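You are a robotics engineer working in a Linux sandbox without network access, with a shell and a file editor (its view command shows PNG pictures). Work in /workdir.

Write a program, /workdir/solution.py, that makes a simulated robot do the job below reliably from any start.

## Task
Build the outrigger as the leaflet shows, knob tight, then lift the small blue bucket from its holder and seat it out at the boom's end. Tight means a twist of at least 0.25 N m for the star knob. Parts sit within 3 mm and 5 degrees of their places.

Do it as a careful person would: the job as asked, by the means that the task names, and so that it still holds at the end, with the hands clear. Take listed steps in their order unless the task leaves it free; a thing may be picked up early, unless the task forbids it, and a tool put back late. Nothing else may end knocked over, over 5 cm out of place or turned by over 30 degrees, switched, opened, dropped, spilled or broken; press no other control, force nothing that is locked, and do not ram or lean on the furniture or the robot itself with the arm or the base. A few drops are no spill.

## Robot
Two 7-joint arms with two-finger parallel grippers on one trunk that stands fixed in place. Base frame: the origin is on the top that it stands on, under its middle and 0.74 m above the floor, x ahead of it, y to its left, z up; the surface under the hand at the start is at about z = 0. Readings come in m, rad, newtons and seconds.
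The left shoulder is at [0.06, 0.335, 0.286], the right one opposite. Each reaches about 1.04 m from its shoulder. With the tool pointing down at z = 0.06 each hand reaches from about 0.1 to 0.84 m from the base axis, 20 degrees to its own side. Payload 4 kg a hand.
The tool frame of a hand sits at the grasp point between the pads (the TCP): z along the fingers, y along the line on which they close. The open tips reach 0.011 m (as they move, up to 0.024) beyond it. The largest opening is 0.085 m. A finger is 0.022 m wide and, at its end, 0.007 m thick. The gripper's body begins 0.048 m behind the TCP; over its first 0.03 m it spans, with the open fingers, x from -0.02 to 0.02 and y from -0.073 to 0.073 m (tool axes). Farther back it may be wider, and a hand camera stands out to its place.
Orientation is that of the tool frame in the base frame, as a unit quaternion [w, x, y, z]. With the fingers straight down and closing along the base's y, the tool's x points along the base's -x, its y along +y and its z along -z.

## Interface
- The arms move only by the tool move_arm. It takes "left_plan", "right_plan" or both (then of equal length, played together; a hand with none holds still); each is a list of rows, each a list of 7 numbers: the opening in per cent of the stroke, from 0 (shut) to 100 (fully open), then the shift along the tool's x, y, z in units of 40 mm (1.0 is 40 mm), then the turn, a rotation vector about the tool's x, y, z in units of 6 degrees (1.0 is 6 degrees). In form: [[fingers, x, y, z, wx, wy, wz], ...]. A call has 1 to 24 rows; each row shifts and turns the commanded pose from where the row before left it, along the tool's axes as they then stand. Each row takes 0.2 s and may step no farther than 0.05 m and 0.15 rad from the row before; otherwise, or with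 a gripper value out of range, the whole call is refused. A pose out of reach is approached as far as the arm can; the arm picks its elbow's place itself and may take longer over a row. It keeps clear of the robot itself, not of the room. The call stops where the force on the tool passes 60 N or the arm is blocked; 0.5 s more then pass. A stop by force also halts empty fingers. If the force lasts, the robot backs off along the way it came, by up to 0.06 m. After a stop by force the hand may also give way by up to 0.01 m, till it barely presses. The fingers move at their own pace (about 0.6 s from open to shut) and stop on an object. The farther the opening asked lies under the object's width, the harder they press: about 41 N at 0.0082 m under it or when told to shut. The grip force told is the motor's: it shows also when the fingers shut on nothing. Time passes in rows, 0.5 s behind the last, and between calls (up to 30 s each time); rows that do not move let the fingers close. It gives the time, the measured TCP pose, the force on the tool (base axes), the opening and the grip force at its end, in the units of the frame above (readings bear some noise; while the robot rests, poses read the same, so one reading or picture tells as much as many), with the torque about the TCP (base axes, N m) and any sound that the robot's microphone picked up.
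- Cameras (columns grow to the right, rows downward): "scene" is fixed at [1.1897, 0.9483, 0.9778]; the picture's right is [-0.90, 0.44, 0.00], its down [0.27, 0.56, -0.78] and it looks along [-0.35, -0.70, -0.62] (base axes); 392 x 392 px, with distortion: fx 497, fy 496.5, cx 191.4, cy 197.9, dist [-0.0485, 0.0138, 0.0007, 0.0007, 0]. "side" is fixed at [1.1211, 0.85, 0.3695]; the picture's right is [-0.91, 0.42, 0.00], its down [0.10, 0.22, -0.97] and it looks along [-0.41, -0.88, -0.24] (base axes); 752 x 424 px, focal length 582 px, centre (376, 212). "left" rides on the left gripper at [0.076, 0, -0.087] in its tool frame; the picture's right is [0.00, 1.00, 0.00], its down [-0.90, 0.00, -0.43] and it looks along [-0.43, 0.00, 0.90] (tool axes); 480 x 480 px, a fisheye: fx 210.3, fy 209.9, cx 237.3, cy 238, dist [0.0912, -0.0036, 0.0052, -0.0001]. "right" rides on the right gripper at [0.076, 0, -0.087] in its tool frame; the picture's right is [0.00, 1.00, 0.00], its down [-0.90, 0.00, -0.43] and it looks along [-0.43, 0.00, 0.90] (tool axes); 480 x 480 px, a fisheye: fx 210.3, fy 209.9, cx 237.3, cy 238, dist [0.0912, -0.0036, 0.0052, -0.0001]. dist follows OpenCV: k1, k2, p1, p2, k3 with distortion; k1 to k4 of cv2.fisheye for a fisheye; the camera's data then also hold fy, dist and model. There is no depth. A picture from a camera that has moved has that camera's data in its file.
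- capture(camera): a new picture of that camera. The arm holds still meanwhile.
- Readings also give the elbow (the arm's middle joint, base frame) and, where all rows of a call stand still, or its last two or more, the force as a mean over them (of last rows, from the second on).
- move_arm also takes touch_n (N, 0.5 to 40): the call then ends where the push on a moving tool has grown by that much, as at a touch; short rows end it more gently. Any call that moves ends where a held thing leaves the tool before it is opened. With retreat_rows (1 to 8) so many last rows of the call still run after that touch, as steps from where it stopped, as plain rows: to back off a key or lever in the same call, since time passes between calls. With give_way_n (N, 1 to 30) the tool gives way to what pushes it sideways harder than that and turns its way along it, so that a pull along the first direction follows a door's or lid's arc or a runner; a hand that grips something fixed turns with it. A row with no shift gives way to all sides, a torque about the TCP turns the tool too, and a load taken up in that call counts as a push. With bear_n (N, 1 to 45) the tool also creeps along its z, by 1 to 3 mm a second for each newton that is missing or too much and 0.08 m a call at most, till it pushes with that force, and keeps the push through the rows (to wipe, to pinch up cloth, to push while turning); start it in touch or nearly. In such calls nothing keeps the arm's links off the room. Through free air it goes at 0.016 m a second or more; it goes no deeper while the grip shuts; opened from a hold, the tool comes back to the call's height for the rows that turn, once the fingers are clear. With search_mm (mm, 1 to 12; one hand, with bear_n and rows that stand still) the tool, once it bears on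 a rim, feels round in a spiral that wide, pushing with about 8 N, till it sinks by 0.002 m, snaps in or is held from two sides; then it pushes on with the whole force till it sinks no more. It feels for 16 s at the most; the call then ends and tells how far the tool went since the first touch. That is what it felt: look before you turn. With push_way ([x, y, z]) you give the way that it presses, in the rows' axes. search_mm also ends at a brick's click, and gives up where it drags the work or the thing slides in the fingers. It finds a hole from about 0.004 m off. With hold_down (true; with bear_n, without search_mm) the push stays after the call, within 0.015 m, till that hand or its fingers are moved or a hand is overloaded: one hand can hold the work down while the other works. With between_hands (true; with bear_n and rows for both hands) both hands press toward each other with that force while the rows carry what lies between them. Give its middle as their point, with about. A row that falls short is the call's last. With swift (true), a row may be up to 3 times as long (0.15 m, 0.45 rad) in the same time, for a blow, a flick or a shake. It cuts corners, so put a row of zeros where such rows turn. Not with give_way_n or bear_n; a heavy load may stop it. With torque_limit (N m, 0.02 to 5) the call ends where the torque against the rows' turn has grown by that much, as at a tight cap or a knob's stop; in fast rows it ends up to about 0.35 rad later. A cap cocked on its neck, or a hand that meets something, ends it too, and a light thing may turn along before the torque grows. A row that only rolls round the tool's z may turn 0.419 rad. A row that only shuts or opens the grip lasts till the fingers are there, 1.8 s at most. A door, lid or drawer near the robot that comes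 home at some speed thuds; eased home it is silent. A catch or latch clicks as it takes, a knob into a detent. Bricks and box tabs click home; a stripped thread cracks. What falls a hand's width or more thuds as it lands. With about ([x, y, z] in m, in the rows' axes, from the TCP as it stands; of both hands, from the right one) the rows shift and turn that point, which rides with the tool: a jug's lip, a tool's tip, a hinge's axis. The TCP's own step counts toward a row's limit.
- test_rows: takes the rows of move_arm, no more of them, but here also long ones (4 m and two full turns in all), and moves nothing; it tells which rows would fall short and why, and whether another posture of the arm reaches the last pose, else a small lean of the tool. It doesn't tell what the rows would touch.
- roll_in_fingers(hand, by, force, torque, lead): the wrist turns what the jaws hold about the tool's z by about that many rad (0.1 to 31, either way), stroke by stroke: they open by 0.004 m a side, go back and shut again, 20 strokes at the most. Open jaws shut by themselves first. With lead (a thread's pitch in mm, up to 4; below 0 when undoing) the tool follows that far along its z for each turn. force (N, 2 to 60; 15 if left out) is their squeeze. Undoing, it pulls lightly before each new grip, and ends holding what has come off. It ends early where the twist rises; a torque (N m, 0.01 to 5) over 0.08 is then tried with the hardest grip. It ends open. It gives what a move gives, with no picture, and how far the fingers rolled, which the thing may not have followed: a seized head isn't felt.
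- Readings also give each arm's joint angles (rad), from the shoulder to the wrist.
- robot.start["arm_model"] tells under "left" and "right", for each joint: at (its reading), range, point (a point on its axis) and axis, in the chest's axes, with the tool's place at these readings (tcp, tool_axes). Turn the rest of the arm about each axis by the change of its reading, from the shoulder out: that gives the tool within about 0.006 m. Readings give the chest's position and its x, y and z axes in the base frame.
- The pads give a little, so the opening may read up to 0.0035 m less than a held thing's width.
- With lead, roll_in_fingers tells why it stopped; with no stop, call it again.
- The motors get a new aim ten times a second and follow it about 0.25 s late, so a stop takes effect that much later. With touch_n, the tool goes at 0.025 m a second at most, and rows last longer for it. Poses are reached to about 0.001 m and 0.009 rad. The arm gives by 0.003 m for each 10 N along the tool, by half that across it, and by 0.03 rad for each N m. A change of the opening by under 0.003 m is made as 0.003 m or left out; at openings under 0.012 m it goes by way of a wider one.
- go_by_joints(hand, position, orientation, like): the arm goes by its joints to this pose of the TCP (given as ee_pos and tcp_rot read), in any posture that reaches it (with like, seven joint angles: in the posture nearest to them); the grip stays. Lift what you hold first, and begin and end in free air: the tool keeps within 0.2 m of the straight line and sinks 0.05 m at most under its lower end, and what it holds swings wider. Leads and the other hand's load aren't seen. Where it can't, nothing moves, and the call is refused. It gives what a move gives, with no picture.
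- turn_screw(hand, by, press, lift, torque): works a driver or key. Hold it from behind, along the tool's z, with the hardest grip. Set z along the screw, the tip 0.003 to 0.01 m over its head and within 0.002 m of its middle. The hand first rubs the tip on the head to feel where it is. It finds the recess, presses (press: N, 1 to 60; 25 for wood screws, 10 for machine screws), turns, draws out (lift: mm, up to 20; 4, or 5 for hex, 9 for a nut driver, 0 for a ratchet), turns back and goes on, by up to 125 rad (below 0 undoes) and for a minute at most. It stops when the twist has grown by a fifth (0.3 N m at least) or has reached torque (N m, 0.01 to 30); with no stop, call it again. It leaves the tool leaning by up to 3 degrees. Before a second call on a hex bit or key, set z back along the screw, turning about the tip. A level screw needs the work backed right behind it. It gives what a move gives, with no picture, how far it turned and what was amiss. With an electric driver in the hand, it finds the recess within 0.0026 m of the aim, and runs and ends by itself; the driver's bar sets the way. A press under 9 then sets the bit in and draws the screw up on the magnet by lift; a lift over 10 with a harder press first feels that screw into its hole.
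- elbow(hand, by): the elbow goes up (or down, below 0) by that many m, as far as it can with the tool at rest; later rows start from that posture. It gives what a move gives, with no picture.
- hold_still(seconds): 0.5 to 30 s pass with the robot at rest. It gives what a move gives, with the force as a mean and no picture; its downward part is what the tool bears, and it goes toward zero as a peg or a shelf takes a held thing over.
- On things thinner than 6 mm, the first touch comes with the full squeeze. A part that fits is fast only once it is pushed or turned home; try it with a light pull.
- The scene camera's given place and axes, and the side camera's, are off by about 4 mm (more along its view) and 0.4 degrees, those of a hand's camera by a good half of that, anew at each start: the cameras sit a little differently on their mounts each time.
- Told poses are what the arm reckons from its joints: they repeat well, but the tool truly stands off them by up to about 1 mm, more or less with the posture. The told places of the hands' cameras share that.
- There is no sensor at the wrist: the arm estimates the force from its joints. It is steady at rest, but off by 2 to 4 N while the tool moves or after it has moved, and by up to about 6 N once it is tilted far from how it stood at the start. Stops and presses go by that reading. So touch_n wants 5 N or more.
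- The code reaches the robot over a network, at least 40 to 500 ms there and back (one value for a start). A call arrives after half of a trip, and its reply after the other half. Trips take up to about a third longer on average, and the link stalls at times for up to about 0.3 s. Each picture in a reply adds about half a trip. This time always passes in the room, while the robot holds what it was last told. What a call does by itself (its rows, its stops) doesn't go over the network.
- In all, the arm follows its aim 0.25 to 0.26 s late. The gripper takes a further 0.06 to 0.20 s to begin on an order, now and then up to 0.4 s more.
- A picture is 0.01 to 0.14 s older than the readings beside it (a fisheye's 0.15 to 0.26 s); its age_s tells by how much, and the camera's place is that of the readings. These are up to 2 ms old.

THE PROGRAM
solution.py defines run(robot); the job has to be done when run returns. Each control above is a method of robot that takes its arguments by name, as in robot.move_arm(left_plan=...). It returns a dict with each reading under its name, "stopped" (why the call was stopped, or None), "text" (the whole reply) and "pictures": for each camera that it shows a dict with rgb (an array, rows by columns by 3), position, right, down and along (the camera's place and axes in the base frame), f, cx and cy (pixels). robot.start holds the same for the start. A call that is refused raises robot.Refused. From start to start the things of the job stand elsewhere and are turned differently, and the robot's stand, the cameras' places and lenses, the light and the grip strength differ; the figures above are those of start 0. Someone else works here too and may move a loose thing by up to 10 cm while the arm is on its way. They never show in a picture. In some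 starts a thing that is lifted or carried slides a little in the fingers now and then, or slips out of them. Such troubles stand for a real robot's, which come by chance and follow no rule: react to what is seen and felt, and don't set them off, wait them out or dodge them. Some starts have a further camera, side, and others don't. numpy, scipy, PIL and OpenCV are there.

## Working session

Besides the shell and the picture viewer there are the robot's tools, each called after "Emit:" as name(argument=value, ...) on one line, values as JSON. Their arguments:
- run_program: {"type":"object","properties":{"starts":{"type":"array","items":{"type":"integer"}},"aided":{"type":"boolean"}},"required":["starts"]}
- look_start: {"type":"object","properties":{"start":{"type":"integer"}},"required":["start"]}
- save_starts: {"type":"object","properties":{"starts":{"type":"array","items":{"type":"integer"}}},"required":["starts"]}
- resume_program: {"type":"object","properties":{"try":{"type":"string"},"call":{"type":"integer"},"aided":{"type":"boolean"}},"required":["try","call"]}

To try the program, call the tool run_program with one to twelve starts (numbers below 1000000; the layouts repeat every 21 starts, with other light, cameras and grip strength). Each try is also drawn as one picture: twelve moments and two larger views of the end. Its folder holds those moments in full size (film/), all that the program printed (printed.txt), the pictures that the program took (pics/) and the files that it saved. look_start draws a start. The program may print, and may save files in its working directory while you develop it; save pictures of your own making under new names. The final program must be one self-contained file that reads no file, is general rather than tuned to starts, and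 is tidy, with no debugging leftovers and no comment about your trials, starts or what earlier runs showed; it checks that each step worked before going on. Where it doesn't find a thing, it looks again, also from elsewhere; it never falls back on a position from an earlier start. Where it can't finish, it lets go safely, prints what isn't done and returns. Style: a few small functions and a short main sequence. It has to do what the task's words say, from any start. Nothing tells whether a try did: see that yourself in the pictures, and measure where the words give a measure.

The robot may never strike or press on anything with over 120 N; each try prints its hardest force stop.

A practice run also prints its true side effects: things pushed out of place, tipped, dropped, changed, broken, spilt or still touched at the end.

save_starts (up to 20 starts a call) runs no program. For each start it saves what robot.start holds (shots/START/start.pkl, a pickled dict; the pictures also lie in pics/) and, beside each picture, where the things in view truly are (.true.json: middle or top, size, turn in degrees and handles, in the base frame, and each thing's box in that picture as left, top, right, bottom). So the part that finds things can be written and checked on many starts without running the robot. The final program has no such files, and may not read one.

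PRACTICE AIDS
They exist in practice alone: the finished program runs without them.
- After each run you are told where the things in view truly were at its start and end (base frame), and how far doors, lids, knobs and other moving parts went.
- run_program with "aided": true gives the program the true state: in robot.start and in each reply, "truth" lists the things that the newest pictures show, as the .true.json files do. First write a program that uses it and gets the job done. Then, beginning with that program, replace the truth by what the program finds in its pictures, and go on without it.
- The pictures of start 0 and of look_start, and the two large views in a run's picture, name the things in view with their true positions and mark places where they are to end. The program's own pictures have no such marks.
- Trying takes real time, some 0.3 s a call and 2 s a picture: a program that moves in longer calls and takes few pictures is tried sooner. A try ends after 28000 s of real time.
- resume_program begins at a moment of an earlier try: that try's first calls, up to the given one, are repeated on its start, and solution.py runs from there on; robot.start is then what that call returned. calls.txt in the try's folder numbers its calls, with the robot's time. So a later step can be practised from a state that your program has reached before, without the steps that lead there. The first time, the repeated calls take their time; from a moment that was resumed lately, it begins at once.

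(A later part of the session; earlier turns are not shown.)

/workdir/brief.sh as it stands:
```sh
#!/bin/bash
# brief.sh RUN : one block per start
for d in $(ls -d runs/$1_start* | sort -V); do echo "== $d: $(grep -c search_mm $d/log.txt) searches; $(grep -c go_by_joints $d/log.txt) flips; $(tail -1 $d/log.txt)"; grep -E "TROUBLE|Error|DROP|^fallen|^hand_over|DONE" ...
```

```bash
cd /workdir; ./brief.sh 031 | cut -c1-170
```

```text
== runs/031_start130: 0 searches; 0 flips; END calls 158 t 483 wall 438
DROP 1 riser at row 14/21 from [  66.8    2.3  109.7    0.     0.  -159.8]
fit_part TROUBLE dropped on purpose
fallen[4] riser 3 views share 0.88 [  85. -132.   16.] tilt 0 slopes [-0.  0.] up TRUE tilt 180 err [ 0.  1. -0.]
fallen[5] riser 3 views share 0.78 [  85. -132.   16.] tilt 0 slopes [ 0. -0.] up TRUE tilt 180 err [ 0. -0. -0.]
DROP 2 riser at row 6/13 from [  56.6  -96.3  106.1    0.3   -0.7 -178.7]
fit_part TROUBLE dropped on purpose
fallen[9] riser 3 views share 0.85 [  65. -109.   18.] tilt 90 slopes [ -0. -90.] T TRUE tilt 90 err [1. 0. 0.]
fallen[10] riser 3 views share 0.85 [  65. -108.   18.] tilt 90 slopes [ 0. 90.] T TRUE tilt 90 err [ 0. -0. -0.]
hand_over === riser [ 26.89   0.38   0.27 143.82  -9.85  42.15] [ 71.7    0.45   0.29  77.6   -9.85 -42.15] [39.6s]
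fallen[14] riser 3 views share 0.97 [198.  16.  16.] tilt 0 slopes [ 0. -0.] up TRUE tilt 0 err [ 1. -0.  0.]
fit_part === riser DONE [  -0.4   -0.6   12.    -0.     0.  -179.8] [182.7s]
== runs/031_start137: 0 searches; 0 flips; END calls 375 t 1219 wall 1167
DROP 1 riser at row 10/11 from [ -0.  -0. 104.   0.  -0.  -0.]
fit_part TROUBLE dropped on purpose
fallen[4] riser 3 views share 0.66 [  37. -118.   22.] tilt 6 slopes [4. 5.] T TRUE tilt 173 err [-0. -1. -1.]
fallen[5] riser 3 views share 0.87 [  37. -119.   23.] tilt 7 slopes [3. 6.] T TRUE tilt 173 err [ 0. -0. -0.]
fallen[9] riser 3 views share 0.94 [158.  97.  16.] tilt 0 slopes [0. 0.] up TRUE tilt 180 err [ 0. -1. -0.]
DROP 2 riser at row 8/14 from [ 70.7  52.2 109.4  -0.1  -0.   -6.7]
fit_part TROUBLE dropped on purpose
fallen[13] riser 3 views share 0.77 [ 82. 170.  18.] tilt 90 slopes [-0. 90.] T TRUE tilt 90 err [0. 0. 0.]
fallen[14] riser 3 views share 0.68 [103. 367. 179.] tilt 35 slopes [-35.  -1.] T TRUE tilt 90 err [-154. -124.  161.]
fallen[15] riser 3 views share 0.79 [ 82. 170.  18.] tilt 90 slopes [  0. -90.] T TRUE tilt 90 err [-0. -0. -0.]
fallen[16] riser 3 views share 0.71 [ 82. 170.  18.] tilt 90 slopes [ -0. -90.] T TRUE tilt 90 err [-0.  0.  0.]
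fit_part TROUBLE there is no way to bring the riser to its seat
fallen[18] riser 3 views share 0.81 [ 83. 170.  18.] tilt 90 slopes [  0. -90.] T TRUE tilt 90 err [0. 0. 0.]
fallen[19] riser 3 views share 0.69 [109. 342. 164.] tilt 57 slopes [-54. -14.] T TRUE tilt 90 err [-140. -102.  146.]
fallen[21] riser 3 views share 0.80 [ 82. 170.  18.] tilt 90 slopes [-0. 90.] T TRUE tilt 90 err [-0.  0.  0.]
fallen[22] riser 3 views share 0.71 [ 82. 170.  18.] tilt 90 slopes [ -0. -90.] T TRUE tilt 90 err [-0.  0.  0.]
fit_part TROUBLE there is no way to bring the riser to its seat
fallen[25] riser 3 views share 0.73 [ 82. 171.  19.] tilt 90 slopes [ 0. 90.] T TRUE tilt 90 err [-0. -1.  0.]
fallen[26] riser 3 views share 0.59 [ 92. 314. 165.] tilt 99 slopes [76. 12.] T TRUE tilt 90 err [-109.  -95.  146.]
fallen[27] riser 3 views share 0.79 [ 82. 170.  19.] tilt 90 slopes [-0. 90.] T TRUE tilt 90 err [-1.  0.  0.]
fallen[28] riser 3 views share 0.74 [ 82. 170.  19.] tilt 90 slopes [  0. -90.] T TRUE tilt 90 err [-0.  0.  0.]
fit_part TROUBLE there is no way to bring the riser to its seat
fallen[30] riser 3 views share 0.84 [ 83. 170.  19.] tilt 90 slopes [ -0. -90.] T TRUE tilt 90 err [0. 0. 0.]
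fallen[31] riser 3 views share 0.47 [108. 357. 167.] tilt 65 slopes [-47. -33.] T TRUE tilt 90 err [-150. -114.  149.]
fallen[32] riser 3 views share 0.84 [ 83. 170.  19.] tilt 90 slopes [-0. 90.] T TRUE tilt 90 err [-0.  0.  0.]
fallen[33] riser 3 views share 0.80 [ 83. 170.  19.] tilt 90 slopes [  0. -90.] T TRUE tilt 90 err [-0.  0. -0.]
fallen[34] riser 3 views share 0.82 [ 82. 170.  19.] tilt 90 slopes [ 0. 90.] T TRUE tilt 90 err [-1. -0.  0.]
fallen[35] riser 3 views share 0.72 [ 82. 170.  19.] tilt 90 slopes [ 0. 90.] T TRUE tilt 90 err [0. 0. 0.]
fit_part TROUBLE there is no way to bring the riser to its seat
== runs/031_start145: 0 searches; 0 flips; END calls 601 t 1523 wall 1539
fit_part TROUBLE the riser is not where it was
fallen[3] riser 3 views share 0.91 [   8. -100.   15.] tilt 1 slopes [0. 0.] T TRUE tilt 0 err [ 0.  1. -1.]
fallen[4] riser 3 views share 0.89 [  8. -99.  16.] tilt 0 slopes [-0.  0.] up TRUE tilt 0 err [-0. -0. -0.]
DROP 1 riser at row 7/10 from [  0.7 -18.7 109.8  -0.   -0.1 179.6]
fit_part TROUBLE dropped on purpose
fallen[8] riser 3 views share 0.80 [  0. -28.  28.] tilt 1 slopes [-0. -1.] T TRUE tilt 0 err [-0.  1. -0.]
fallen[9] riser 3 views share 0.84 [ -0. -27.  29.] tilt 0 slopes [-0. -0.] T TRUE tilt 0 err [-1.  0.  0.]
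fit_part TROUBLE there is no way to bring the riser to its seat
fallen[43] riser 3 views share 0.81 [  0. -27.  27.] tilt 1 slopes [ 0. -1.] T TRUE tilt 0 err [-1.  0. -1.]
fallen[44] riser 3 views share 0.81 [ -0. -27.  29.] tilt 1 slopes [0. 1.] T TRUE tilt 0 err [-0. -0.  1.]
fit_part TROUBLE there is no way to bring the riser to its seat
fallen[78] riser 3 views share 0.81 [  0. -28.  26.] tilt 1 slopes [0. 1.] T TRUE tilt 0 err [ 0.  1. -2.]
fallen[79] riser 3 views share 0.82 [  0. -26.  28.] tilt 1 slopes [0. 1.] T TRUE tilt 0 err [-1.  0. -0.]
set_aside TROUBLE the held thing left the tool
fit_part TROUBLE the held thing left the tool
fallen[107] riser 3 views share 0.83 [  0. -27.  28.] tilt 1 slopes [ 0. -1.] T TRUE tilt 0 err [-0.  1. -1.]
fallen[108] riser 3 views share 0.82 [ -0. -27.  28.] tilt 1 slopes [-0. -1.] T TRUE tilt 0 err [-0.  0.  0.]
set_aside TROUBLE the held thing left the tool
fit_part TROUBLE the held thing left the tool
== runs/031_start147: 3 searches; 0 flips; END calls 174 t 456 wall 428
fit_part === riser DONE [-0.1  0.5 12.  -0.   0.  -0.1] [77.5s]
DROP 1 boom at row 12/13 from [ 70.  -0. 104.   0.  -0.   0.]
fit_part TROUBLE dropped on purpose
fallen[11] boom 3 views share 1.04 [84. 60.  6.] tilt 0 slopes [-0.  0.] up TRUE tilt 0 err [ 0.  1. -0.]
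fallen[12] boom 3 views share 1.04 [84. 61.  6.] tilt 0 slopes [0. 0.] up TRUE tilt 0 err [-0.  1. -1.]
DROP 2 boom at row 11/13 from [ 70.   -0.  112.1   0.   -0.   -0. ]
fit_part TROUBLE dropped on purpose
fallen[20] boom 3 views share 1.03 [ 57. 122.   6.] tilt 0 slopes [-0.  0.] up TRUE tilt 0 err [-0.  0. -1.]
fallen[21] boom 3 views share 1.04 [ 57. 122.   6.] tilt 0 slopes [0. 0.] up TRUE tilt 0 err [-1.  0. -0.]
fit_part === boom DONE [70.4 -0.3 44.   0.  -0.  -0.4] [88.6s]
== runs/031_start166: 0 searches; 0 flips; END calls 309 t 885 wall 926
fit_part === riser DONE [-0.3 -0.4 12.   0.   0.   0.1] [24.2s]
DROP 1 boom at row 11/14 from [ 68.2 -14.1 114.3  -0.   -0.    0.1]
fit_part TROUBLE dropped on purpose
fallen[9] boom 3 views share 1.00 [ 74. -89.  15.] tilt 176 slopes [3. 1.] T TRUE tilt 176 err [-1.  0. -1.]
fallen[10] boom 3 views share 1.00 [ 74. -89.  15.] tilt 176 slopes [ 3. -1.] T TRUE tilt 176 err [-1. -0. -0.]
hand_over === boom [  7.15   0.48   0.39 -97.15  53.25   0.  ] [-7.15  0.48  0.37 97.15 53.25 -0.  ] [26.6s]
fallen[15] boom 3 views share 0.68 [-264. -230.  187.] tilt 51 slopes [ 47. -16.] T TRUE tilt 0 err [161.  18. 178.]
fit_part TROUBLE there is no way to bring the boom to its seat
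fallen[17] boom 3 views share 0.61 [-205. -217.  145.] tilt 85 slopes [-66. -24.] T TRUE tilt 0 err [104.  60. 133.]
fallen[18] boom 3 views share 0.24 [-142. -244.  163.] tilt 81 slopes [79. -7.] T TRUE tilt 0 err [ 87. 123. 151.]
fallen[19] boom 3 views share 0.25 [-166. -197.  155.] tilt 90 slopes [-90.   0.] T TRUE tilt 0 err [ 61.  72. 142.]
fallen[20] boom 3 views share 0.69 [-206. -222.  150.] tilt 92 slopes [ 68. -22.] T TRUE tilt 0 err [117.  52. 137.]
fallen[21] boom 3 views share 0.25 [ -97. -249.  186.] tilt 93 slopes [86. -3.] T TRUE tilt 0 err [ 49. 150. 172.]
fallen[22] boom 3 views share 0.75 [-222. -193.  221.] tilt 88 slopes [68. 22.] T TRUE tilt 0 err [ 99.  30. 208.]
fallen[23] boom 3 views share 0.20 [-134. -242.  217.] tilt 86 slopes [-84.   4.] T TRUE tilt 0 err [ 81. 120. 204.]
fallen[24] boom 3 views share 0.43 [-118. -206.  145.] tilt 67 slopes [58. 21.] T TRUE tilt 0 err [ 43. 112. 135.]
fallen[25] boom 3 views share 0.56 [ -24. -258.  152.] tilt 86 slopes [-85.   2.] T TRUE tilt 0 err [ 14. 217. 139.]
fit_part TROUBLE there is no way to bring the boom to its seat
fallen[28] boom 3 views share 0.23 [-165. -197.  155.] tilt 90 slopes [-90.   0.] T TRUE tilt 0 err [ 60.  73. 142.]
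fallen[29] boom 3 views share 0.82 [-207. -191.  229.] tilt 88 slopes [-68. -22.] T TRUE tilt 0 err [ 87.  39. 216.]
fallen[30] boom 3 views share 0.10 [-155. -251.  155.] tilt 90 slopes [90.  0.] T TRUE tilt 0 err [ 93. 109. 142.]
fallen[31] boom 3 views share 0.83 [-220. -190.  232.] tilt 88 slopes [68. 22.] T TRUE tilt 0 err [ 95.  30. 219.]
fallen[32] boom 3 views share 0.46 [-108. -267.   17.] tilt 90 slopes [  0. -90.] T TRUE tilt 0 err [ 80. 163.   4.]
fallen[33] boom 3 views share 0.50 [-131. -200.  156.] tilt 66 slopes [50. 30.] T TRUE tilt 0 err [ 48.  99. 146.]
fallen[34] boom 3 views share 0.40 [ -33. -265.  181.] tilt 87 slopes [-81.   9.] T TRUE tilt 0 err [ 21. 204. 168.]
fallen[35] boom 3 views share 0.52 [ -89. -201.  154.] tilt 66 slopes [49. 31.] T TRUE tilt 0 err [ 19. 129. 144.]
fallen[36] boom 3 views share 0.38 [ -15. -260.  155.] tilt 90 slopes [-90.  -0.] T TRUE tilt 0 err [ -0. 215. 142.]
fallen[37] boom 3 views share 1.03 [-167. -101.    6.] tilt 0 slopes [-0. -0.] up TRUE tilt 0 err [-1. -0. -1.]
fallen[38] boom 3 views share 1.05 [-167. -101.    6.] tilt 0 slopes [0. 0.] up TRUE tilt 0 err [-1. -0. -1.]
DROP 2 boom at row 9/17 from [-46.7 -69.  114.5   0.1  -0.1  -8.4]
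fit_part TROUBLE dropped on purpose
fallen[44] boom 3 views share 1.03 [-50. -69.   6.] tilt 0 slopes [ 0. -0.] up TRUE tilt 0 err [-1. -0. -0.]
fallen[45] boom 3 views share 1.05 [-50. -69.   6.] tilt 0 slopes [0. 0.] up TRUE tilt 0 err [-1. -0. -1.]
fit_part === boom DONE [68.8 -0.5 44.   0.  -0.   0.2] [85.4s]
== runs/031_start172: 0 searches; 0 flips; END calls 225 t 646 wall 706
fit_part === riser DONE [  -0.1   -0.3   12.     0.     0.  -179.9] [28.7s]
fit_part TROUBLE the boom is not where it was
fallen[8] boom 3 views share 0.47 [-207. -174.  245.] tilt 92 slopes [ 64. -26.] T TRUE tilt 0 err [134. -99. 232.]
fallen[9] boom 3 views share 0.19 [ -54. -219.  243.] tilt 71 slopes [-66.  14.] T TRUE tilt 0 err [ 60.  42. 232.]
fallen[10] boom 3 views share 0.83 [-212. -184.  246.] tilt 88 slopes [68. 22.] T TRUE tilt 0 err [138. -84. 234.]
fallen[11] boom 3 views share 0.35 [ -90. -206.  290.] tilt 86 slopes [-75.  15.] T TRUE tilt 0 err [ 76.   8. 278.]
fallen[12] boom 3 views share 0.68 [-202. -179.  234.] tilt 75 slopes [-66. -19.] T TRUE tilt 0 err [130. -80. 222.]
fallen[13] boom 3 views share 0.33 [ -63. -262.   17.] tilt 90 slopes [ -0. -90.] T TRUE tilt 0 err [88. 66.  4.]
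fallen[14] boom 3 views share 1.05 [ -47. -145.    6.] tilt 0 slopes [-0.  0.] up TRUE tilt 0 err [-2.  0. -1.]
fallen[15] boom 3 views share 0.57 [-134. -266.   17.] tilt 90 slopes [-0. 90.] T TRUE tilt 0 err [150.  29.   4.]
fit_part TROUBLE there is no way to bring the boom to its seat
fallen[17] boom 3 views share 1.03 [ -46. -146.    6.] tilt 0 slopes [-0.  0.] up TRUE tilt 0 err [-2.  1. -0.]
fallen[18] boom 3 views share 0.76 [-194. -237.  117.] tilt 77 slopes [-6. 75.] T TRUE tilt 0 err [172. -34. 106.]
fit_part TROUBLE there is no way to bring the boom to its seat
fallen[20] boom 3 views share 1.04 [ -46. -145.    6.] tilt 0 slopes [0. 0.] up TRUE tilt 0 err [-2.  0. -0.]
fallen[21] boom 3 views share 0.67 [-128. -231.  177.] tilt 93 slopes [-74. -16.] T TRUE tilt 0 err [112.   7. 164.]
fit_part TROUBLE there is no way to bring the boom to its seat
fallen[23] boom 3 views share 1.04 [ -46. -145.    6.] tilt 0 slopes [-0.  0.] up TRUE tilt 0 err [-2.  1. -0.]
fallen[24] boom 3 views share 0.35 [-104. -251.  175.] tilt 81 slopes [-79.  -6.] T TRUE tilt 0 err [113.  41. 163.]
fallen[25] boom 3 views share 1.04 [ -46. -145.    6.] tilt 0 slopes [-0.  0.] up TRUE tilt 0 err [-2.  1. -0.]
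fallen[26] boom 3 views share 0.44 [-135. -249.  198.] tilt 65 slopes [-57.  20.] T TRUE tilt 0 err [136.   5. 188.]
fallen[27] boom 3 views share 1.04 [ -46. -145.    6.] tilt 0 slopes [-0.  0.] up TRUE tilt 0 err [-2.  1. -0.]
fallen[28] boom 3 views share 0.71 [-157. -248.  200.] tilt 58 slopes [-34.  40.] T TRUE tilt 0 err [148. -11. 191.]
fit_part TROUBLE there is no way to bring the boom to its seat
fallen[30] boom 3 views share 1.04 [ -46. -146.    6.] tilt 0 slopes [-0.  0.] up TRUE tilt 0 err [-2.  1. -0.]
fallen[31] boom 3 views share 0.52 [-121. -231.  177.] tilt 94 slopes [74. 16.] T TRUE tilt 0 err [107.  13. 163.]
fallen[32] boom 3 views share 1.04 [ -46. -146.    6.] tilt 0 slopes [-0.  0.] up TRUE tilt 0 err [-2.  1. -0.]
fallen[33] boom 3 views share 0.31 [-143. -324.  155.] tilt 90 slopes [-90.   0.] T TRUE tilt 0 err [197.  54. 142.]
fallen[34] boom 3 views share 1.04 [ -46. -146.    6.] tilt 0 slopes [-0.  0.] up TRUE tilt 0 err [-2.  1. -0.]
fallen[35] boom 3 views share 0.61 [-136. -244.  216.] tilt 34 slopes [34. -3.] T TRUE tilt 0 err [134.   4. 208.]
fit_part TROUBLE there is no way to bring the boom to its seat
```

```bash
cd /workdir && wc -l src/*.py && cat src/a_geom.py src/b_shapes.py
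```

```text
   75 src/a_geom.py
  172 src/b_shapes.py
  128 src/c_view.py
  194 src/d_find.py
  135 src/e_arm.py
  244 src/f_plan.py
  158 src/g_bench.py
  309 src/h_job.py
 1415 total
import collections
import contextlib
import copy
import functools
import itertools

import cv2
import numpy as np
from scipy.spatial.transform import Rotation

UP = np.array([0.0, 0.0, 1.0])
RANDOM = np.random.default_rng(0)
inv = np.linalg.inv


class Trouble(Exception):
    """A step did not go as it should."""


# ---------------------------------------------------------------- poses

def frame(x=0.0, y=0.0, z=0.0, yaw=0.0, pitch=0.0, roll=0.0):
    """A 4x4 pose from a place (m) and turns about z, y and x (degrees)."""
    pose = np.eye(4)
    pose[:3, :3] = Rotation.from_euler("ZYX", [yaw, pitch, roll], degrees=True).as_matrix()
    pose[:3, 3] = x, y, z
    return pose


def nudge(step):
    """A 4x4 pose from a shift and a rotation vector, or a stack of poses from a stack of such steps."""
    pose = np.tile(np.eye(4), (*step.shape[:-1], 1, 1))
    pose[..., :3, :3] = Rotation.from_rotvec(step[..., 3:]).as_matrix()
    pose[..., :3, 3] = step[..., :3]
    return pose


def difference(a, b):
    """The shift and rotation vector that lead from pose a to pose b, in a's axes."""
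    step = inv(a) @ b
    return np.r_[step[:3, 3], Rotation.from_matrix(step[:3, :3]).as_rotvec()]


def apply(pose, points):
    """The points moved by a pose, or by each of a stack of poses."""
    return points @ np.swapaxes(pose[..., :3, :3], -1, -2) + (pose[:, None, :3, 3] if pose.ndim > 2 else pose[:3, 3])


def raised(pose, height):
    return frame(z=height) @ pose


def backed(pose, distance):
    """A pose of the tool drawn back upward, along its pads if these slope much."""
    across = pose[:3, 1]
    return frame(*distance * unit(UP - across * across[2] * (abs(across[2]) > 0.25))) @ pose


def length(vectors):
    return np.linalg.norm(vectors, axis=-1)


def unit(vectors):
    return vectors / (length(vectors)[..., None] + 1e-12)


def apart(a, b):
    return length(a[..., :3, 3] - b[..., :3, 3])


def turns(count):
    return [frame(yaw=360 * k / count) for k in range(count)]


DOWN = frame(roll=180)
# ---------------------------------------------------------------- shapes

def polygon(corners, z, step=0.003):
    """Points all round a polygon at height z."""
    corners = np.array(corners, float)[:, :2]
    sides = [np.linspace(a, b, max(1, round(length(b - a) / step)), endpoint=False)
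             for a, b in zip(corners, np.roll(corners, -1, 0)) if length(b - a) > 1e-6]
    return np.insert(np.vstack(sides), 2, z, axis=1)


def circle(x, y, radius, z, count=24):
    angle = np.arange(count) * 2 * np.pi / count
    return np.c_[x + radius * np.cos(angle), y + radius * np.sin(angle), np.full(count, z)]


def block(x, y, long, wide, foot, top, radius=0.0):
    """An upright box with rounded corners: its middle, the half sizes of its core, and the radius."""
    return np.array([x, y, (foot + top) / 2, long / 2 - radius, wide / 2 - radius, (top - foot) / 2, radius])


def post(x, y, radius, foot, top):
    return block(x, y, 2 * radius, 2 * radius, foot, top, radius)


def rims(solid, margin=0.0, step=0.003):
    """Points round the top and round the foot of a block."""
    x, y, z, a, b, c, radius = solid
    arcs = [circle(x + u * a, y + v * b, radius + margin, 0)[np.arange(6 * k, 6 * k + 7) % 24]
            for k, (u, v) in enumerate([(1, 1), (-1, 1), (-1, -1), (1, -1)])]
    return polygon(np.vstack(arcs), z + c, step), polygon(np.vstack(arcs), z - c, step)


def gaps(points, solids):
    """How far points (their last axis but one runs over the solids) lie from blocks."""
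    x, y, z = np.moveaxis(np.maximum(abs(points - solids[:, :3]) - solids[:, 3:6], 0), -1, 0)
    return np.hypot(np.maximum(np.hypot(x, y) - solids[:, 6], 0), z)


def segments(loop):
    return np.stack([loop, np.roll(loop, -1, 0)], 1)


def face(loop, eye):
    """The outline of a flat face, as short segments, if the eye is on the side from which it runs anticlockwise."""
    return segments(loop)[:len(loop) * (np.cross(loop, np.roll(loop, -1, 0)).sum(0) @ (eye - loop[0]) > 0)]


def silhouette(top, bottom, eye):
    """The outline of a solid with these two rims, as short segments."""
    facing = (np.cross(bottom - top, np.roll(top, -1, 0) - top) * (eye - top)).sum(1) > 0
    above, below = eye[2] > top[0, 2], eye[2] < bottom[0, 2]
    lines = [segments(top)[facing != above][:, ::1 if above else -1],
             segments(bottom)[facing != below][:, ::-1 if below else 1]]
    for k in np.flatnonzero(facing != np.roll(facing, 1)):
        side = segments(np.linspace(top[k], bottom[k], int(length(top[k] - bottom[k]) / 0.003) + 2))[:-1]
        lines.append(side if facing[k] else side[:, ::-1])
    return np.vstack(lines)


class Shape:
    """A rigid thing: the blocks that it fills, and the edges that show in pictures.

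    Each edge is a flat loop or a pair of rims, with a tint: the mix of red, green, blue and redness
    that is larger inside it than outside (all zero: any change of colour counts)."""

    def __init__(self, solids, edges=()):
        self.solids, self.edges = np.array(solids), edges
        self.hulls = [np.vstack(rims(solid, step=0.012)) for solid in solids]
        self.skin = np.unique(np.vstack(self.hulls).round(3), axis=0)
        self.radius = length(self.skin[:, :2]).max()

    def outline(self, eye):
        lines = [silhouette(*edge, eye) if isinstance(edge, tuple) else face(edge, eye) for edge, _ in self.edges]
        return np.vstack(lines), np.repeat([tint for _, tint in self.edges], [len(line) for line in lines], 0)


class Moved:
    """A shape's outline as it lies in another frame, such as that of the tool that holds it."""

    def __init__(self, shape, pose):
        self.shape, self.pose = shape, pose

    def outline(self, eye):
        lines, tint = self.shape.outline(apply(inv(self.pose), eye))
        return apply(self.pose, lines.reshape(-1, 3)).reshape(-1, 2, 3), tint


ANY, DARK, PALE = (0, 0, 0, 0), (-0.7, -0.5, -0.3, 0), (0, 0.4, 0.9, 0)
RED, ORANGE, YELLOW, BLUE = (0, 0, 0, 100), (1.2, -1.2, 0, 0), (0.5, 0.5, -1, 0), (-0.8, 0, 0.8, 0)
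PLATE, LABEL = block(0, 0, 0.219, 0.083, 0, 0.012), block(0.02, -0.0305, 0.07, 0.0155, 0, 0.012)
RISER, BOOM = block(0, 0, 0.19, 0.036, 0, 0.032), block(0, 0, 0.31, 0.034, 0, 0.012)
STRIP, SLEEVE = block(0, 0, 0.2, 0.05, 0, 0.01), post(0, 0, 0.0079, 0, 0.058)
CROSS = [block(0, 0, 0.17, 0.024, 0, 0.014, 0.008), block(0, 0, 0.024, 0.17, 0, 0.014, 0.008), post(0, 0, 0.0275, 0, 0.014)]
PINS = circle(0, 0, 0.0742, 0.014, 4)
# The bucket's hanging handle is the first half of this ring, a point for each degree.
HANDLE = apply(frame(z=0.12, yaw=3, roll=25), circle(0, 0, 1, 0, 360) * (0.086, -0.094, 0))


def faces(solid, tint):
    """The edges of a box's faces, its top and its underside first."""
    x, y, z, a, b, c, _ = solid
    sides = [(frame(roll=roll), (a, b, c)) for roll in (0, 180)] + [(frame(roll=roll), (a, c, b)) for roll in (90, -90)]
    sides += [(frame(pitch=pitch), (c, b, a)) for pitch in (90, -90)]
    return [(apply(frame(x, y, z) @ turn, polygon([(u, v), (-u, v), (-u, -v), (u, -v)], w)), tint) for turn, (u, v, w) in sides]


def holes(xs, radius, depth):
    return [edge for x in xs for edge in [(circle(x, 0, radius, depth), DARK), (circle(x, 0, radius, 0)[::-1], DARK)]]


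def make_shapes():
    """The things on the table, each with its origin in the middle of its underside."""
    lobes = circle(0, 0, 0.0173 + 0.0029 * abs(np.cos(np.arange(48) * np.pi / 8)) ** 3, 0.017, 48)
    arm = np.array([(24.7, -12, 0), (77, -12, 0), (82.7, -9.7, 0), (85, -4, 0), (85, 4, 0), (82.7, 9.7, 0), (77, 12, 0),
                    (24.7, 12, 0), (19.5, 19.5, 0)]) / 1000
    cross = np.vstack([apply(turn, arm) for turn in turns(4)])
    sheet = apply(frame(y=-0.0965, roll=60), polygon([(-0.21, 0), (0.21, 0), (0.21, 0.304), (-0.21, 0.304)], 0, 0.01))
    return {
        "plate": Shape([PLATE, post(-0.045, 0, 0.004, 0, 0.079), post(0.045, 0, 0.004, 0, 0.0595)],
                       [(rims(PLATE)[0], PALE), (rims(LABEL)[0], YELLOW)]),
        "riser": Shape([RISER], faces(RISER, ANY) + holes((-0.045, 0.045), 0.0045, 0.032)),
        "boom": Shape([BOOM, block(0.135, 0, 0.016, 0.016, 0.012, 0.025)], faces(BOOM, ANY)[:2] + holes((-0.115, -0.025), 0.0045, 0.012)),
        "knob": Shape([post(0, 0, 0.02, 0, 0.018)], [((lobes, lobes - 0.012 * UP), RED)] + holes([0], 0.004, 0.018)),
        "cross": Shape(CROSS + [post(x, y, 0.003, 0.014, 0.048) for x, y, _ in PINS],
                       [((polygon(cross, 0.014), polygon(cross, 0)), ORANGE), *faces(block(0, 0, 0.0166, 0.0166, 0, 0.014), DARK)[:2]]),
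        "sleeve": Shape([SLEEVE], [(rims(SLEEVE), DARK)] + holes([0], 0.0036, 0.058)),
        "bucket": Shape([post(0, 0, 0.064, 0, 0.05), post(0, 0, 0.071, 0.05, 0.095), post(0, 0, 0.08, 0.095, 0.136)]
                        + [post(x, y, 0.007, z - 0.006, z + 0.006) for x, y, z in HANDLE[:181:18]],
                        [((circle(0, 0, 0.079, 0.135, 96), circle(0, 0, 0.079, 0.131, 96)), BLUE)]),
        "holder": Shape([block(0, 0, 0.17, 0.17, 0, 0.014), post(0, 0, 0.07, 0, 0.059)]
                        + [post(x, y, 0.008, 0, 0.059) for radius in (0.078, 0.093) for x, y, _ in circle(0, 0, radius, 0, 8)[1::2]]),
        "strip": Shape([STRIP, block(0, 0, 0.16, 0.008, 0, 0.026)], [(rims(STRIP)[0], PALE)]),
        "leaflet": Shape([block(0, z / 3.5, 0.42, 0.193 - z / 1.75, z, z + 0.0265) for z in np.arange(10) * 0.0265], [(sheet, PALE)]),
        "lying sleeve": Shape([block(0, 0, 0.058, 0.0158, 0, 0.0158)]),
    }


SHAPES = make_shapes()

# Straight edges of the open gripper's outline in its own camera (tool frame, mm; one half).
JAW_EDGES = np.array([
    [11.0, -47.34, 7.73, 11.0, -41.44, 7.41], [8.67, -42.6, 11.21, -8.23, -42.6, 11.37],
    [-11.0, -42.6, 6.38, -11.0, -42.6, -21.16], [6.86, -55.95, -22.36, 6.96, -55.79, -2.42],
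    [12.31, -69.54, -69.72, 12.02, -73.42, -41.86], [16.68, -30.34, -47.59, 16.6, -20.63, -58.92],
    [17.21, -28.14, -68.35, 17.19, -37.51, -57.35], [-11.43, -58.44, -64.63, -11.37, -61.61, -39.83],
    [10.5, -12.24, -48.26, 10.26, -6.99, -48.22], [8.05, -37.36, -73.95, 8.19, -31.24, -65.58]]) / 1000
CAMERA_MOUNT = frame(0.0757, 0, -0.0867, pitch=-25.48) @ frame(yaw=90)


class Jaws:
    def outline(self, eye):
        half = np.vstack([segments(np.linspace(edge[3:], edge[:3], 9))[:-1] for edge in JAW_EDGES])
        lines = np.vstack([half, half[:, ::-1] * (1, -1, 1)])
        return lines, np.tile(DARK, (len(lines), 1))


def tip_reach(width):
    """How far the finger tips stand out beyond the TCP at this opening."""
    return np.sqrt(0.057 ** 2 - (width / 2 - 0.0056) ** 2) - 0.0325


@functools.cache
def gripper_pieces(width):
    """Points on the edges of the gripper's convex pieces at this opening, in the tool frame."""
    y, z = width / 2, tip_reach(width)
    sections = [(0.011, [(y, z), (y + 0.007, z), (y + 0.0135, z - 0.014), (y + 0.0135, z - 0.04), (y, z - 0.038)]),
                (0.0175, [(y, z - 0.049), (y + 0.006, z - 0.043), (y + 0.014, z - 0.049), (0.02, -0.085), (0.005, -0.085)]),
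                (0.0125, [(y + 0.008, z - 0.04), (y + 0.035, z - 0.042), (0.064 + y / 4, -0.075), (0.03, -0.1)]),
                (0.02, [(0, -0.06), (0.016, -0.06), (0.045, -0.08), (0.045, -0.1), (0, -0.1)]),
                (0.011, [(0, -0.048), (0.0125, -0.048), (0.0125, -0.08), (0, -0.08)])]
    return [np.vstack([np.roll(polygon(corners, x, 0.009), 1, 1) for x in (-half, 0, half)]) * (1, side, 1)
            for half, corners in sections for side in (-1, 1)]
```

```bash
cd /workdir && cat src/c_view.py src/d_find.py
```

```text
# ---------------------------------------------------------------- pictures

# Colours as logarithms of green, red / green and blue / green, each less that of the table top.
TONES = [("table", 0, 0, 0), ("table", -0.55, 0.02, -0.02), ("table", 0.1, -0.08, 0.1), ("floor", 0, -0.17, 0.03),
         ("dark", -0.4, -0.25, 0.27), ("dark", -1.2, -0.1, 0.13), ("pale", 0.4, -0.25, 0.27), ("pale", 0.8, -0.22, 0.2),
         ("red", -0.7, 0.8, 0.18), ("red", -0.2, 0.4, 0.2), ("orange", 0.1, 0.38, -0.33), ("orange", -0.5, 0.5, -0.4),
         ("blue", 0, -0.8, 0.57), ("yellow", 0.55, -0.1, -0.55), ("wood", 0.52, -0.1, 0)]


def table_tone(tones):
    """The table top's tone: the reddest of the browns that are common in a picture."""
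    browns = tones[(abs(tones - (4.5, 0.26, -0.3)) < (1.0, 0.17, 0.22)).all(1)]
    if len(browns) < 100:
        return np.array([4.5, 0.27, -0.3])
    tone = np.median(browns[browns[:, 1] >= np.percentile(browns[:, 1], 85)], 0)
    for _ in range(6):
        tone = np.average(browns, 0, np.exp(-length((browns - tone) / (0.6, 0.04, 0.06)) ** 2))
    return tone


def sample(image, pixels, how=cv2.INTER_LINEAR):
    return cv2.remap(image, (pixels if pixels.ndim > 2 else pixels[None]).astype(np.float32), None, how)


class View:
    """A picture with the pose of its camera and a mask of what is not hidden in it."""

    def __init__(self, picture, pose=None):
        self.picture, self.pose, self.labels = picture, pose, None
        self.rgb = cv2.GaussianBlur(picture["rgb"].astype(np.float32), (0, 0), 0.6)
        if pose is None:
            self.pose = np.eye(4)
            self.pose[:3] = np.array([picture[key] for key in ("right", "down", "along", "position")]).T
        rows, columns = np.indices(self.rgb.shape[:2])
        lens = 258 if picture.get("model") == "fisheye" else np.inf
        self.clear = np.float32(np.hypot(columns - picture["cx"], rows - picture["cy"]) < lens)

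    def pixels(self, points):
        picture = self.picture
        x, y, z = np.moveaxis(apply(inv(self.pose), points), -1, 0)
        off = np.hypot(x, y) + 1e-9
        angle = np.arctan2(off, z)
        k = picture.get("dist", np.zeros(4))
        if picture.get("model") == "fisheye":
            radius = angle * np.polyval([*k[::-1], 1], np.minimum(angle, 1.5) ** 2)
        else:
            slope = np.tan(np.minimum(angle, 0.9))
            radius = slope * np.polyval([k[1], k[0], 1], slope ** 2)
        return np.stack([picture["f"] * x / off * radius + picture["cx"] - 0.5,
                         picture.get("fy", picture["f"]) * y / off * radius + picture["cy"] - 0.5], -1)

    def behind(self, hulls):
        """A copy in which convex bodies, given by points on their edges, are masked."""
        view = copy.copy(self)
        view.clear = self.clear.copy()
        for points in hulls:
            hull = cv2.convexHull(self.pixels(points).round().astype(np.int32))
            cv2.fillConvexPoly(view.clear, hull, 0)
            cv2.polylines(view.clear, [hull], True, 0, 2)
        return view

    def shows(self, colours):
        """An image that is 1 where the picture has one of these colours and -1 elsewhere."""
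        if self.labels is None:
            red, green, blue = np.moveaxis(np.log(self.rgb + 2), -1, 0)
            tones = np.dstack([green, red - green, blue - green])
            tones -= table_tone(tones[self.clear > 0][::7])
            self.labels = np.argmin([((tones - np.float32(tone[1:])) ** 2) @ np.float32([0.09, 1, 1]) for tone in TONES], 0)
        return np.float32([1 if tone[0] in colours else -1 for tone in TONES])[self.labels]


def edge_offsets(view, where, outward, tint, reach):
    """How many pixels outward of each point the picture's edge lies, and how clear it is (0 to 1)."""
    steps = np.arange(-reach - 1, reach + 1.1, 0.25)
    line = where[:, None] + steps[:, None] * outward[:, None]
    across = outward[:, None, ::-1] * (1, -1)
    rgb = abs(sum(sample(view.rgb, line + k * across, cv2.INTER_CUBIC) for k in (-1, 0, 1)) / 3)
    tinted = (np.dstack([rgb, np.log((rgb[..., 0] + 10) / (rgb[..., 1] + 10))]) * tint[:, None]).sum(2)
    light = rgb ** 2 / (2 * rgb.mean(1, keepdims=True) + 1)
    strength = np.where(tint.any(1)[:, None], tinted[:, :-4] - tinted[:, 4:], length(light[:, :-4] - light[:, 4:]))
    before, here, after = strength[:, :-2], strength[:, 1:-1], strength[:, 2:]
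    peaks = np.where((here >= before) & (here > after), here, 0)
    best = np.arange(len(where)), np.argmax(np.minimum(peaks, 60) * np.exp(-(steps[3:-3] / reach) ** 2), 1)
    fine = 0.125 * (before - after)[best] / np.minimum((before - 2 * here + after)[best], -1e-3)
    return steps[3:-3][best[1]] + fine.clip(-0.25, 0.25), ((peaks[best] - 3) / 12).clip(0, 1)


def edge_rows(view, shape, pose, reach):
    """A row for each bit of a shape's outline in view: its offset, its clarity, its slopes by the pose."""
    lines, tint = shape.outline(apply(inv(pose), view.pose[:3, 3]))
    ends = view.pixels(apply(pose, lines))
    shown = len(lines) and sample(view.clear, ends.mean(1))[0] > 0.99
    if not np.any(shown):
        return np.zeros((0, 8))
    lines, tint, ends = lines[shown], tint[shown], ends[shown]
    where, outward = ends.mean(1), unit(ends[:, 1] - ends[:, 0])[:, ::-1] * (-1, 1)
    moved = [view.pixels(apply(pose @ nudge(1e-5 * axis), lines)).mean(1) for axis in np.eye(6)]
    return np.column_stack([*edge_offsets(view, where, outward, tint, reach), ((moved - where) * outward).sum(2).T / 1e-5])


def fit(views, shape, pose, spread, reaches=(6, 4, 2.5, 1.5)):
    """Lays a shape's edges on those of pictures, from a pose known to within spread (m, rad).

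    A seventh unknown takes up the part of a pixel by which blur swells or shrinks the whole outline.
    Gives the pose and the share of the outline in view that was found there."""
    step, spread = np.zeros(7), np.array([*spread, 0.4])
    for reach in reaches:
        rows = np.vstack([np.zeros((0, 8))] + [edge_rows(view, shape, pose @ nudge(step[:6]), reach) for view in views])
        if len(rows) < 15:
            return pose, 0.0
        offset, clarity, slopes, change = rows[:, 0] - step[6], rows[:, 1], np.c_[rows[:, 2:], np.ones(len(rows))], np.zeros(7)
        for tolerance in np.array([1, 0.5, 0.3, 0.2, 0.2]) * reach:
            weight = 4 * clarity / (1 + ((offset - slopes @ change) / tolerance) ** 2)
            change = np.linalg.solve(slopes.T @ (slopes * weight[:, None]) + np.diag(spread ** -2),
                                     slopes.T @ (weight * offset) - step / spread ** 2)
        step += change
    return pose @ nudge(step[:6]), np.mean((clarity > 0.1) & (abs(offset - slopes @ change) < 0.7))


def best_fit(views, shape, guesses, spread, **how):
    return max((fit(views, shape, guess, spread, **how) for guess in guesses), key=lambda found: found[1])


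def camera_mount(picture):
    """Where a hand's camera truly sits in the tool frame, from the open jaws in its picture."""
    guesses = [inv(CAMERA_MOUNT @ frame(z=z)) for z in (-0.004, 0, 0.004)]
    tool, share = best_fit([View(picture, np.eye(4))], Jaws(), guesses, [0.003] * 6, reaches=(9, 6, 4, 2.5, 1.5))
    return inv(tool) if share > 0.5 else CAMERA_MOUNT
# ---------------------------------------------------------------- finding things

CELL = 0.004
LYING = frame(-0.029, 0, 0.0079, pitch=90)
FLAT, FREE = (0.004, 0.004, 0.00005, 0.0002, 0.0002, 0.05), (0.01, 0.01, 0.01, 0.3, 0.3, 0.3)
# How things look from afar: their colours, the heights at which to slice them, the turns (degrees) to try.
LOOKS = {"plate": ("pale yellow", [0.0119], range(0, 180, 5)),
         "leaflet": ("pale", [0.001], range(0, 360, 4)),
         "bucket": ("blue", [0.1, 0.135], [0]),
         "strip": ("wood", [0.0099], range(0, 180, 5)),
         "cross": ("orange red", [0.01], range(0, 90, 6)),
         "knob": ("red", [0.012], [0]),
         "boom": ("pale dark", [0.01], range(0, 180, 3)),
         "riser": ("dark", [0.01, 0.028], range(0, 180, 5)),
         "sleeve": ("dark", [0.015, 0.03, 0.05], [0]),
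         "lying sleeve": ("dark", [0.008], range(0, 180, 12))}

# What colours leave open: which way round a thing lies, how the knob's lobes stand, whether the bucket is in its holder.
GUESSES = {"plate": turns(2), "boom": turns(2), "knob": turns(18)[:3], "bucket": [frame(z=0.014), frame()]}
# Coloured spots that tell how a thing is turned: the plate's label; the handle, its hinges and the wall beside them.
MARKS = {"plate": [("yellow", rims(LABEL, -0.004)[0])],
         "bucket": [("pale", HANDLE[:181:3]), ("pale", HANDLE[[-1, 181]]), ("blue", HANDLE[[-4, 184]])]}


class Thing:
    def __init__(self, name, pose, shape=None):
        self.name, self.pose, self.shape = name, pose, shape or SHAPES[name]
        self.seated = self.tumbled = False

    def hulls(self):
        return [apply(self.pose, hull) for hull in self.shape.hulls]

    def lies(self):
        return abs(self.pose[2, 2]) < 0.5 and not self.tumbled

    def attitude(self):
        """The pose, over the origin, in which the thing would rest on the side that is now most nearly down."""
        axis = abs(self.pose[2, :3]).argmax()
        turn = Rotation.align_vectors([UP], [self.pose[:3, axis] * np.sign(self.pose[2, axis])])[0]
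        pose = nudge(np.r_[0, 0, 0, (turn * Rotation.from_matrix(self.pose[:3, :3])).as_rotvec()])
        middle = apply(pose, self.shape.solids[0, :3])
        return frame(-middle[0], -middle[1], -apply(pose, self.shape.skin)[:, 2].min()) @ pose

    def middle(self):
        return apply(self.pose, self.shape.solids[0, :3])

    def covers(self, point, margin=0.0):
        """Whether a point lies over or under the thing."""
        local = apply(inv(self.pose), point)
        return gaps(np.c_[np.tile(local[:2], (len(self.shape.solids), 1)), self.shape.solids[:, 2]], self.shape.solids).min() <= margin

    def refit(self, views, spread=FLAT, guesses=(np.eye(4),), **how):
        """Corrects the place and the heading by the nearest pictures; gives the share of the outline that was found."""
        nearest, level = sorted(views, key=lambda view: apart(view.pose, self.pose))[:3], frame(*self.pose[:3, 3])
        outline = Moved(self.shape, inv(level) @ self.pose)
        level, share = best_fit(nearest, outline, [level @ guess for guess in guesses], spread, **how)
        self.pose = level @ outline.pose
        return share


def grid(centre, span):
    steps = CELL * np.arange(-round(span / CELL), round(span / CELL) + 1)
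    return np.stack(np.meshgrid(centre[0] + steps, centre[1] + steps, [0.0], indexing="ij"), -1)[:, :, 0]


def evidence(views, points, colours):
    """From 1 to -1: whether the pictures show these colours at the points. Near pictures count more."""
    total, weights = 0, 1e4
    for view in views:
        pixels = view.pixels(points)
        weight = sample(view.clear, pixels) * (view.picture["f"] / length(points - view.pose[:3, 3])) ** 2
        total, weights = total + weight * sample(view.shows(colours), pixels), weights + weight
    return np.float32(total / weights)


@functools.cache
def stencil(shape, z, yaw):
    """Weights that are positive inside a slice of a shape and negative just round it."""
    cells = apply(frame(z=z, yaw=-yaw), grid((0, 0), shape.radius + 0.02))
    gap = gaps(cells[:, :, None], shape.solids).min(2)
    inside, around = gap == 0, (gap > 0.004) & (gap < 0.016)
    return np.float32(inside / inside.sum() - around / around.sum()) / 2


def likely_places(views, name, centre, span):
    """The poses on the table where a thing's colours fit, the best first, each with a score up to 1."""
    colours, heights, yaws = LOOKS[name]
    cells = grid(centre, span)
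    layers = [evidence(views, cells + z * UP, colours) for z in heights]
    scores = np.array([np.mean([cv2.filter2D(layer, -1, stencil(SHAPES[name], z, yaw), borderType=cv2.BORDER_CONSTANT)
                                for z, layer in zip(heights, layers)], 0) for yaw in yaws])
    best = scores.max(0)
    while best.max() > 0.2:
        cell = np.unravel_index(best.argmax(), best.shape)
        yield frame(*cells[cell], yaws[scores[:, cell[0], cell[1]].argmax()]), best[cell]
        best[length(cells - cells[cell]) < max(0.018, SHAPES[name].radius / 5)] = -1


def recognise(views, look, pose, known):
    """The thing that shows at a likely place, standing on whatever is there, and how well it fits."""
    thing = Thing(look.split()[-1], pose @ LYING if look == "lying sleeve" else pose)
    if look == "leaflet":
        return thing, thing.refit(views, (0.02, 0.02, *FLAT[2:5], 0.1), turns(2), reaches=(16, 10, 6, 3, 2))
    floors = [other.shape.solids[0, 5] * 2 for other in known if other.name in ("plate", "strip") and other.covers(pose[:3, 3])]
    thing.pose = raised(thing.pose, max(floors, default=0))
    return thing, thing.refit(views, guesses=GUESSES.get(look, turns(1)))


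def taken(point, things):
    """Whether a point lies in one of these things, the flat ones aside."""
    return any(gaps(apply(inv(thing.pose), point), thing.shape.solids).min() < 0.004
               for thing in things if thing.name not in ("plate", "strip", "holder"))


def candidates(views, name, centre, span, known):
    """(Score, thing) for all that looks like a thing of one kind round a centre, the best first."""
    found = []
    for look in [look for look in LOOKS if look.endswith(name)]:
        places = (place for place in likely_places(views, look, centre, span) if not taken(place[0][:3, 3], known))
        for pose, score in itertools.islice(places, {"leaflet": 16, "sleeve": 10}.get(look, 6)):
            thing, share = recognise(views, look, pose, known)
            found.append((score * share, thing))
    return sorted(found, key=lambda pair: -pair[0])


def turn_to_marks(views, thing, count):
    """Turns a thing about its axis, in count steps, to where the pictures show its marks."""
    poses = thing.pose @ np.array(turns(count))
    scores = sum(evidence(views, apply(poses, points), colours).mean(1) for colours, points in MARKS[thing.name])
    thing.pose = poses[scores.argmax()]


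# ---------------------------------------------------------------- finding a part that has fallen

@functools.cache
def surface(shape):
    """Points spread over a shape's surface, and the normals there."""
    def gap(points):
        return gaps(points[:, None], shape.solids).min(1)

    cloud = RANDOM.uniform(shape.skin.min(0) - 0.001, shape.skin.max(0) + 0.001, (40000, 3))
    points = cloud[abs(gap(cloud) - 0.0004) < 0.0004][:300]
    return points, unit(np.transpose([gap(points + 1e-4 * axis) - gap(points) for axis in np.eye(3)]))


def rough_poses(views, name, centre):
    """Poses of any attitude near a centre in which a part covers most of its colours: the ends of random uphill walks."""
    colours, (points, normals) = LOOKS[name][0], surface(SHAPES[name])
    images, levers = [view.shows(colours) * view.clear for view in views], np.sqrt(points.var(0).sum() - points.var(0))

    def cover(poses):
        total, placed = 0, apply(poses, points)
        for view, image in zip(views, images):
            rays = apply(inv(poses), view.pose[None, :3, 3]) - points
            total += (sample(image, view.pixels(placed)) * (rays * normals).sum(2).clip(0) / length(rays) ** 3).mean(1)
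        lowest = placed[..., 2].min(1)
        return total * (lowest < 0.1) / (1 - 50 * lowest.clip(max=0))

    places = RANDOM.uniform((-0.2, -0.2, 0.005), (0.2, 0.2, 0.11), (30000, 3)) + centre * (1, 1, 0)
    places = places[np.argsort(-evidence(views, places, colours)[0])[:600]]
    poses = nudge(np.c_[places, Rotation.random(len(places), random_state=RANDOM).as_rotvec()])
    scores = cover(poses)
    for stride in np.geomspace(0.02, 0.001, 200):
        steps = RANDOM.normal(0, stride, (len(poses), 6)) * RANDOM.integers(0, 2, (len(poses), 6))
        tried = poses @ nudge(steps / np.r_[1, 1, 1, levers])
        gains = cover(tried) - scores
        poses[gains > 0], scores = tried[gains > 0], scores + gains.clip(0)
        best = np.argsort(-scores)[:max(int(0.97 * len(poses)), 16)]
        poses, scores = poses[best], scores[best]
    return poses


def likelihood(thing):
    """What speaks for a pose besides the pictures: resting on the table, not sunk into it, the right way up."""
    skin = apply(thing.pose, thing.shape.skin)
    foot = np.float32(skin[skin[:, 2] < 0.004, :2])
    rests = len(foot) and cv2.pointPolygonTest(cv2.convexHull(foot), tuple(thing.middle()[:2]), True) > -0.003
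    return 0.05 * rests - 0.2 * (skin[:, 2].min() < -0.006) + 0.01 * thing.pose[2, 2]


def fallen(views, name, centre, known):
    """(Share of the outline found, part) for the part that best fits pictures of a place, in whatever attitude."""
    shape, colours = SHAPES[name], set(LOOKS[name][0].split())
    alike = [hull for thing in known if thing.name in LOOKS and colours & set(LOOKS[thing.name][0].split()) for hull in thing.hulls()]
    rough, middle = rough_poses([view.behind(alike) for view in views], name, centre), frame(*shape.solids[0, :3])
    spins, found = GUESSES["knob"] if name == "knob" else turns(2), []
    pose, _ = best_fit(views, shape, [pose @ spin for pose in rough for spin in spins], FREE, reaches=(10, 6, 4, 2.5, 1.5))
    for roll, spin in itertools.product(range(0, 360, 30), spins):
        free = Thing(name, pose @ middle @ frame(roll=roll) @ spin @ inv(middle))
        free.pose, share = fit(views, shape, free.pose, FREE, reaches=(10, 6, 4, 2.5, 1.5))
        level = Thing(name, frame(*free.middle()[:2]) @ free.attitude())
        free.tumbled, level.tumbled = True, level.pose[2, 2] < 0.5
        found += [(share, free), (level.refit(views) + 0.05, level)]
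    return max(found, key=lambda pair: pair[0] + likelihood(pair[1]))
```

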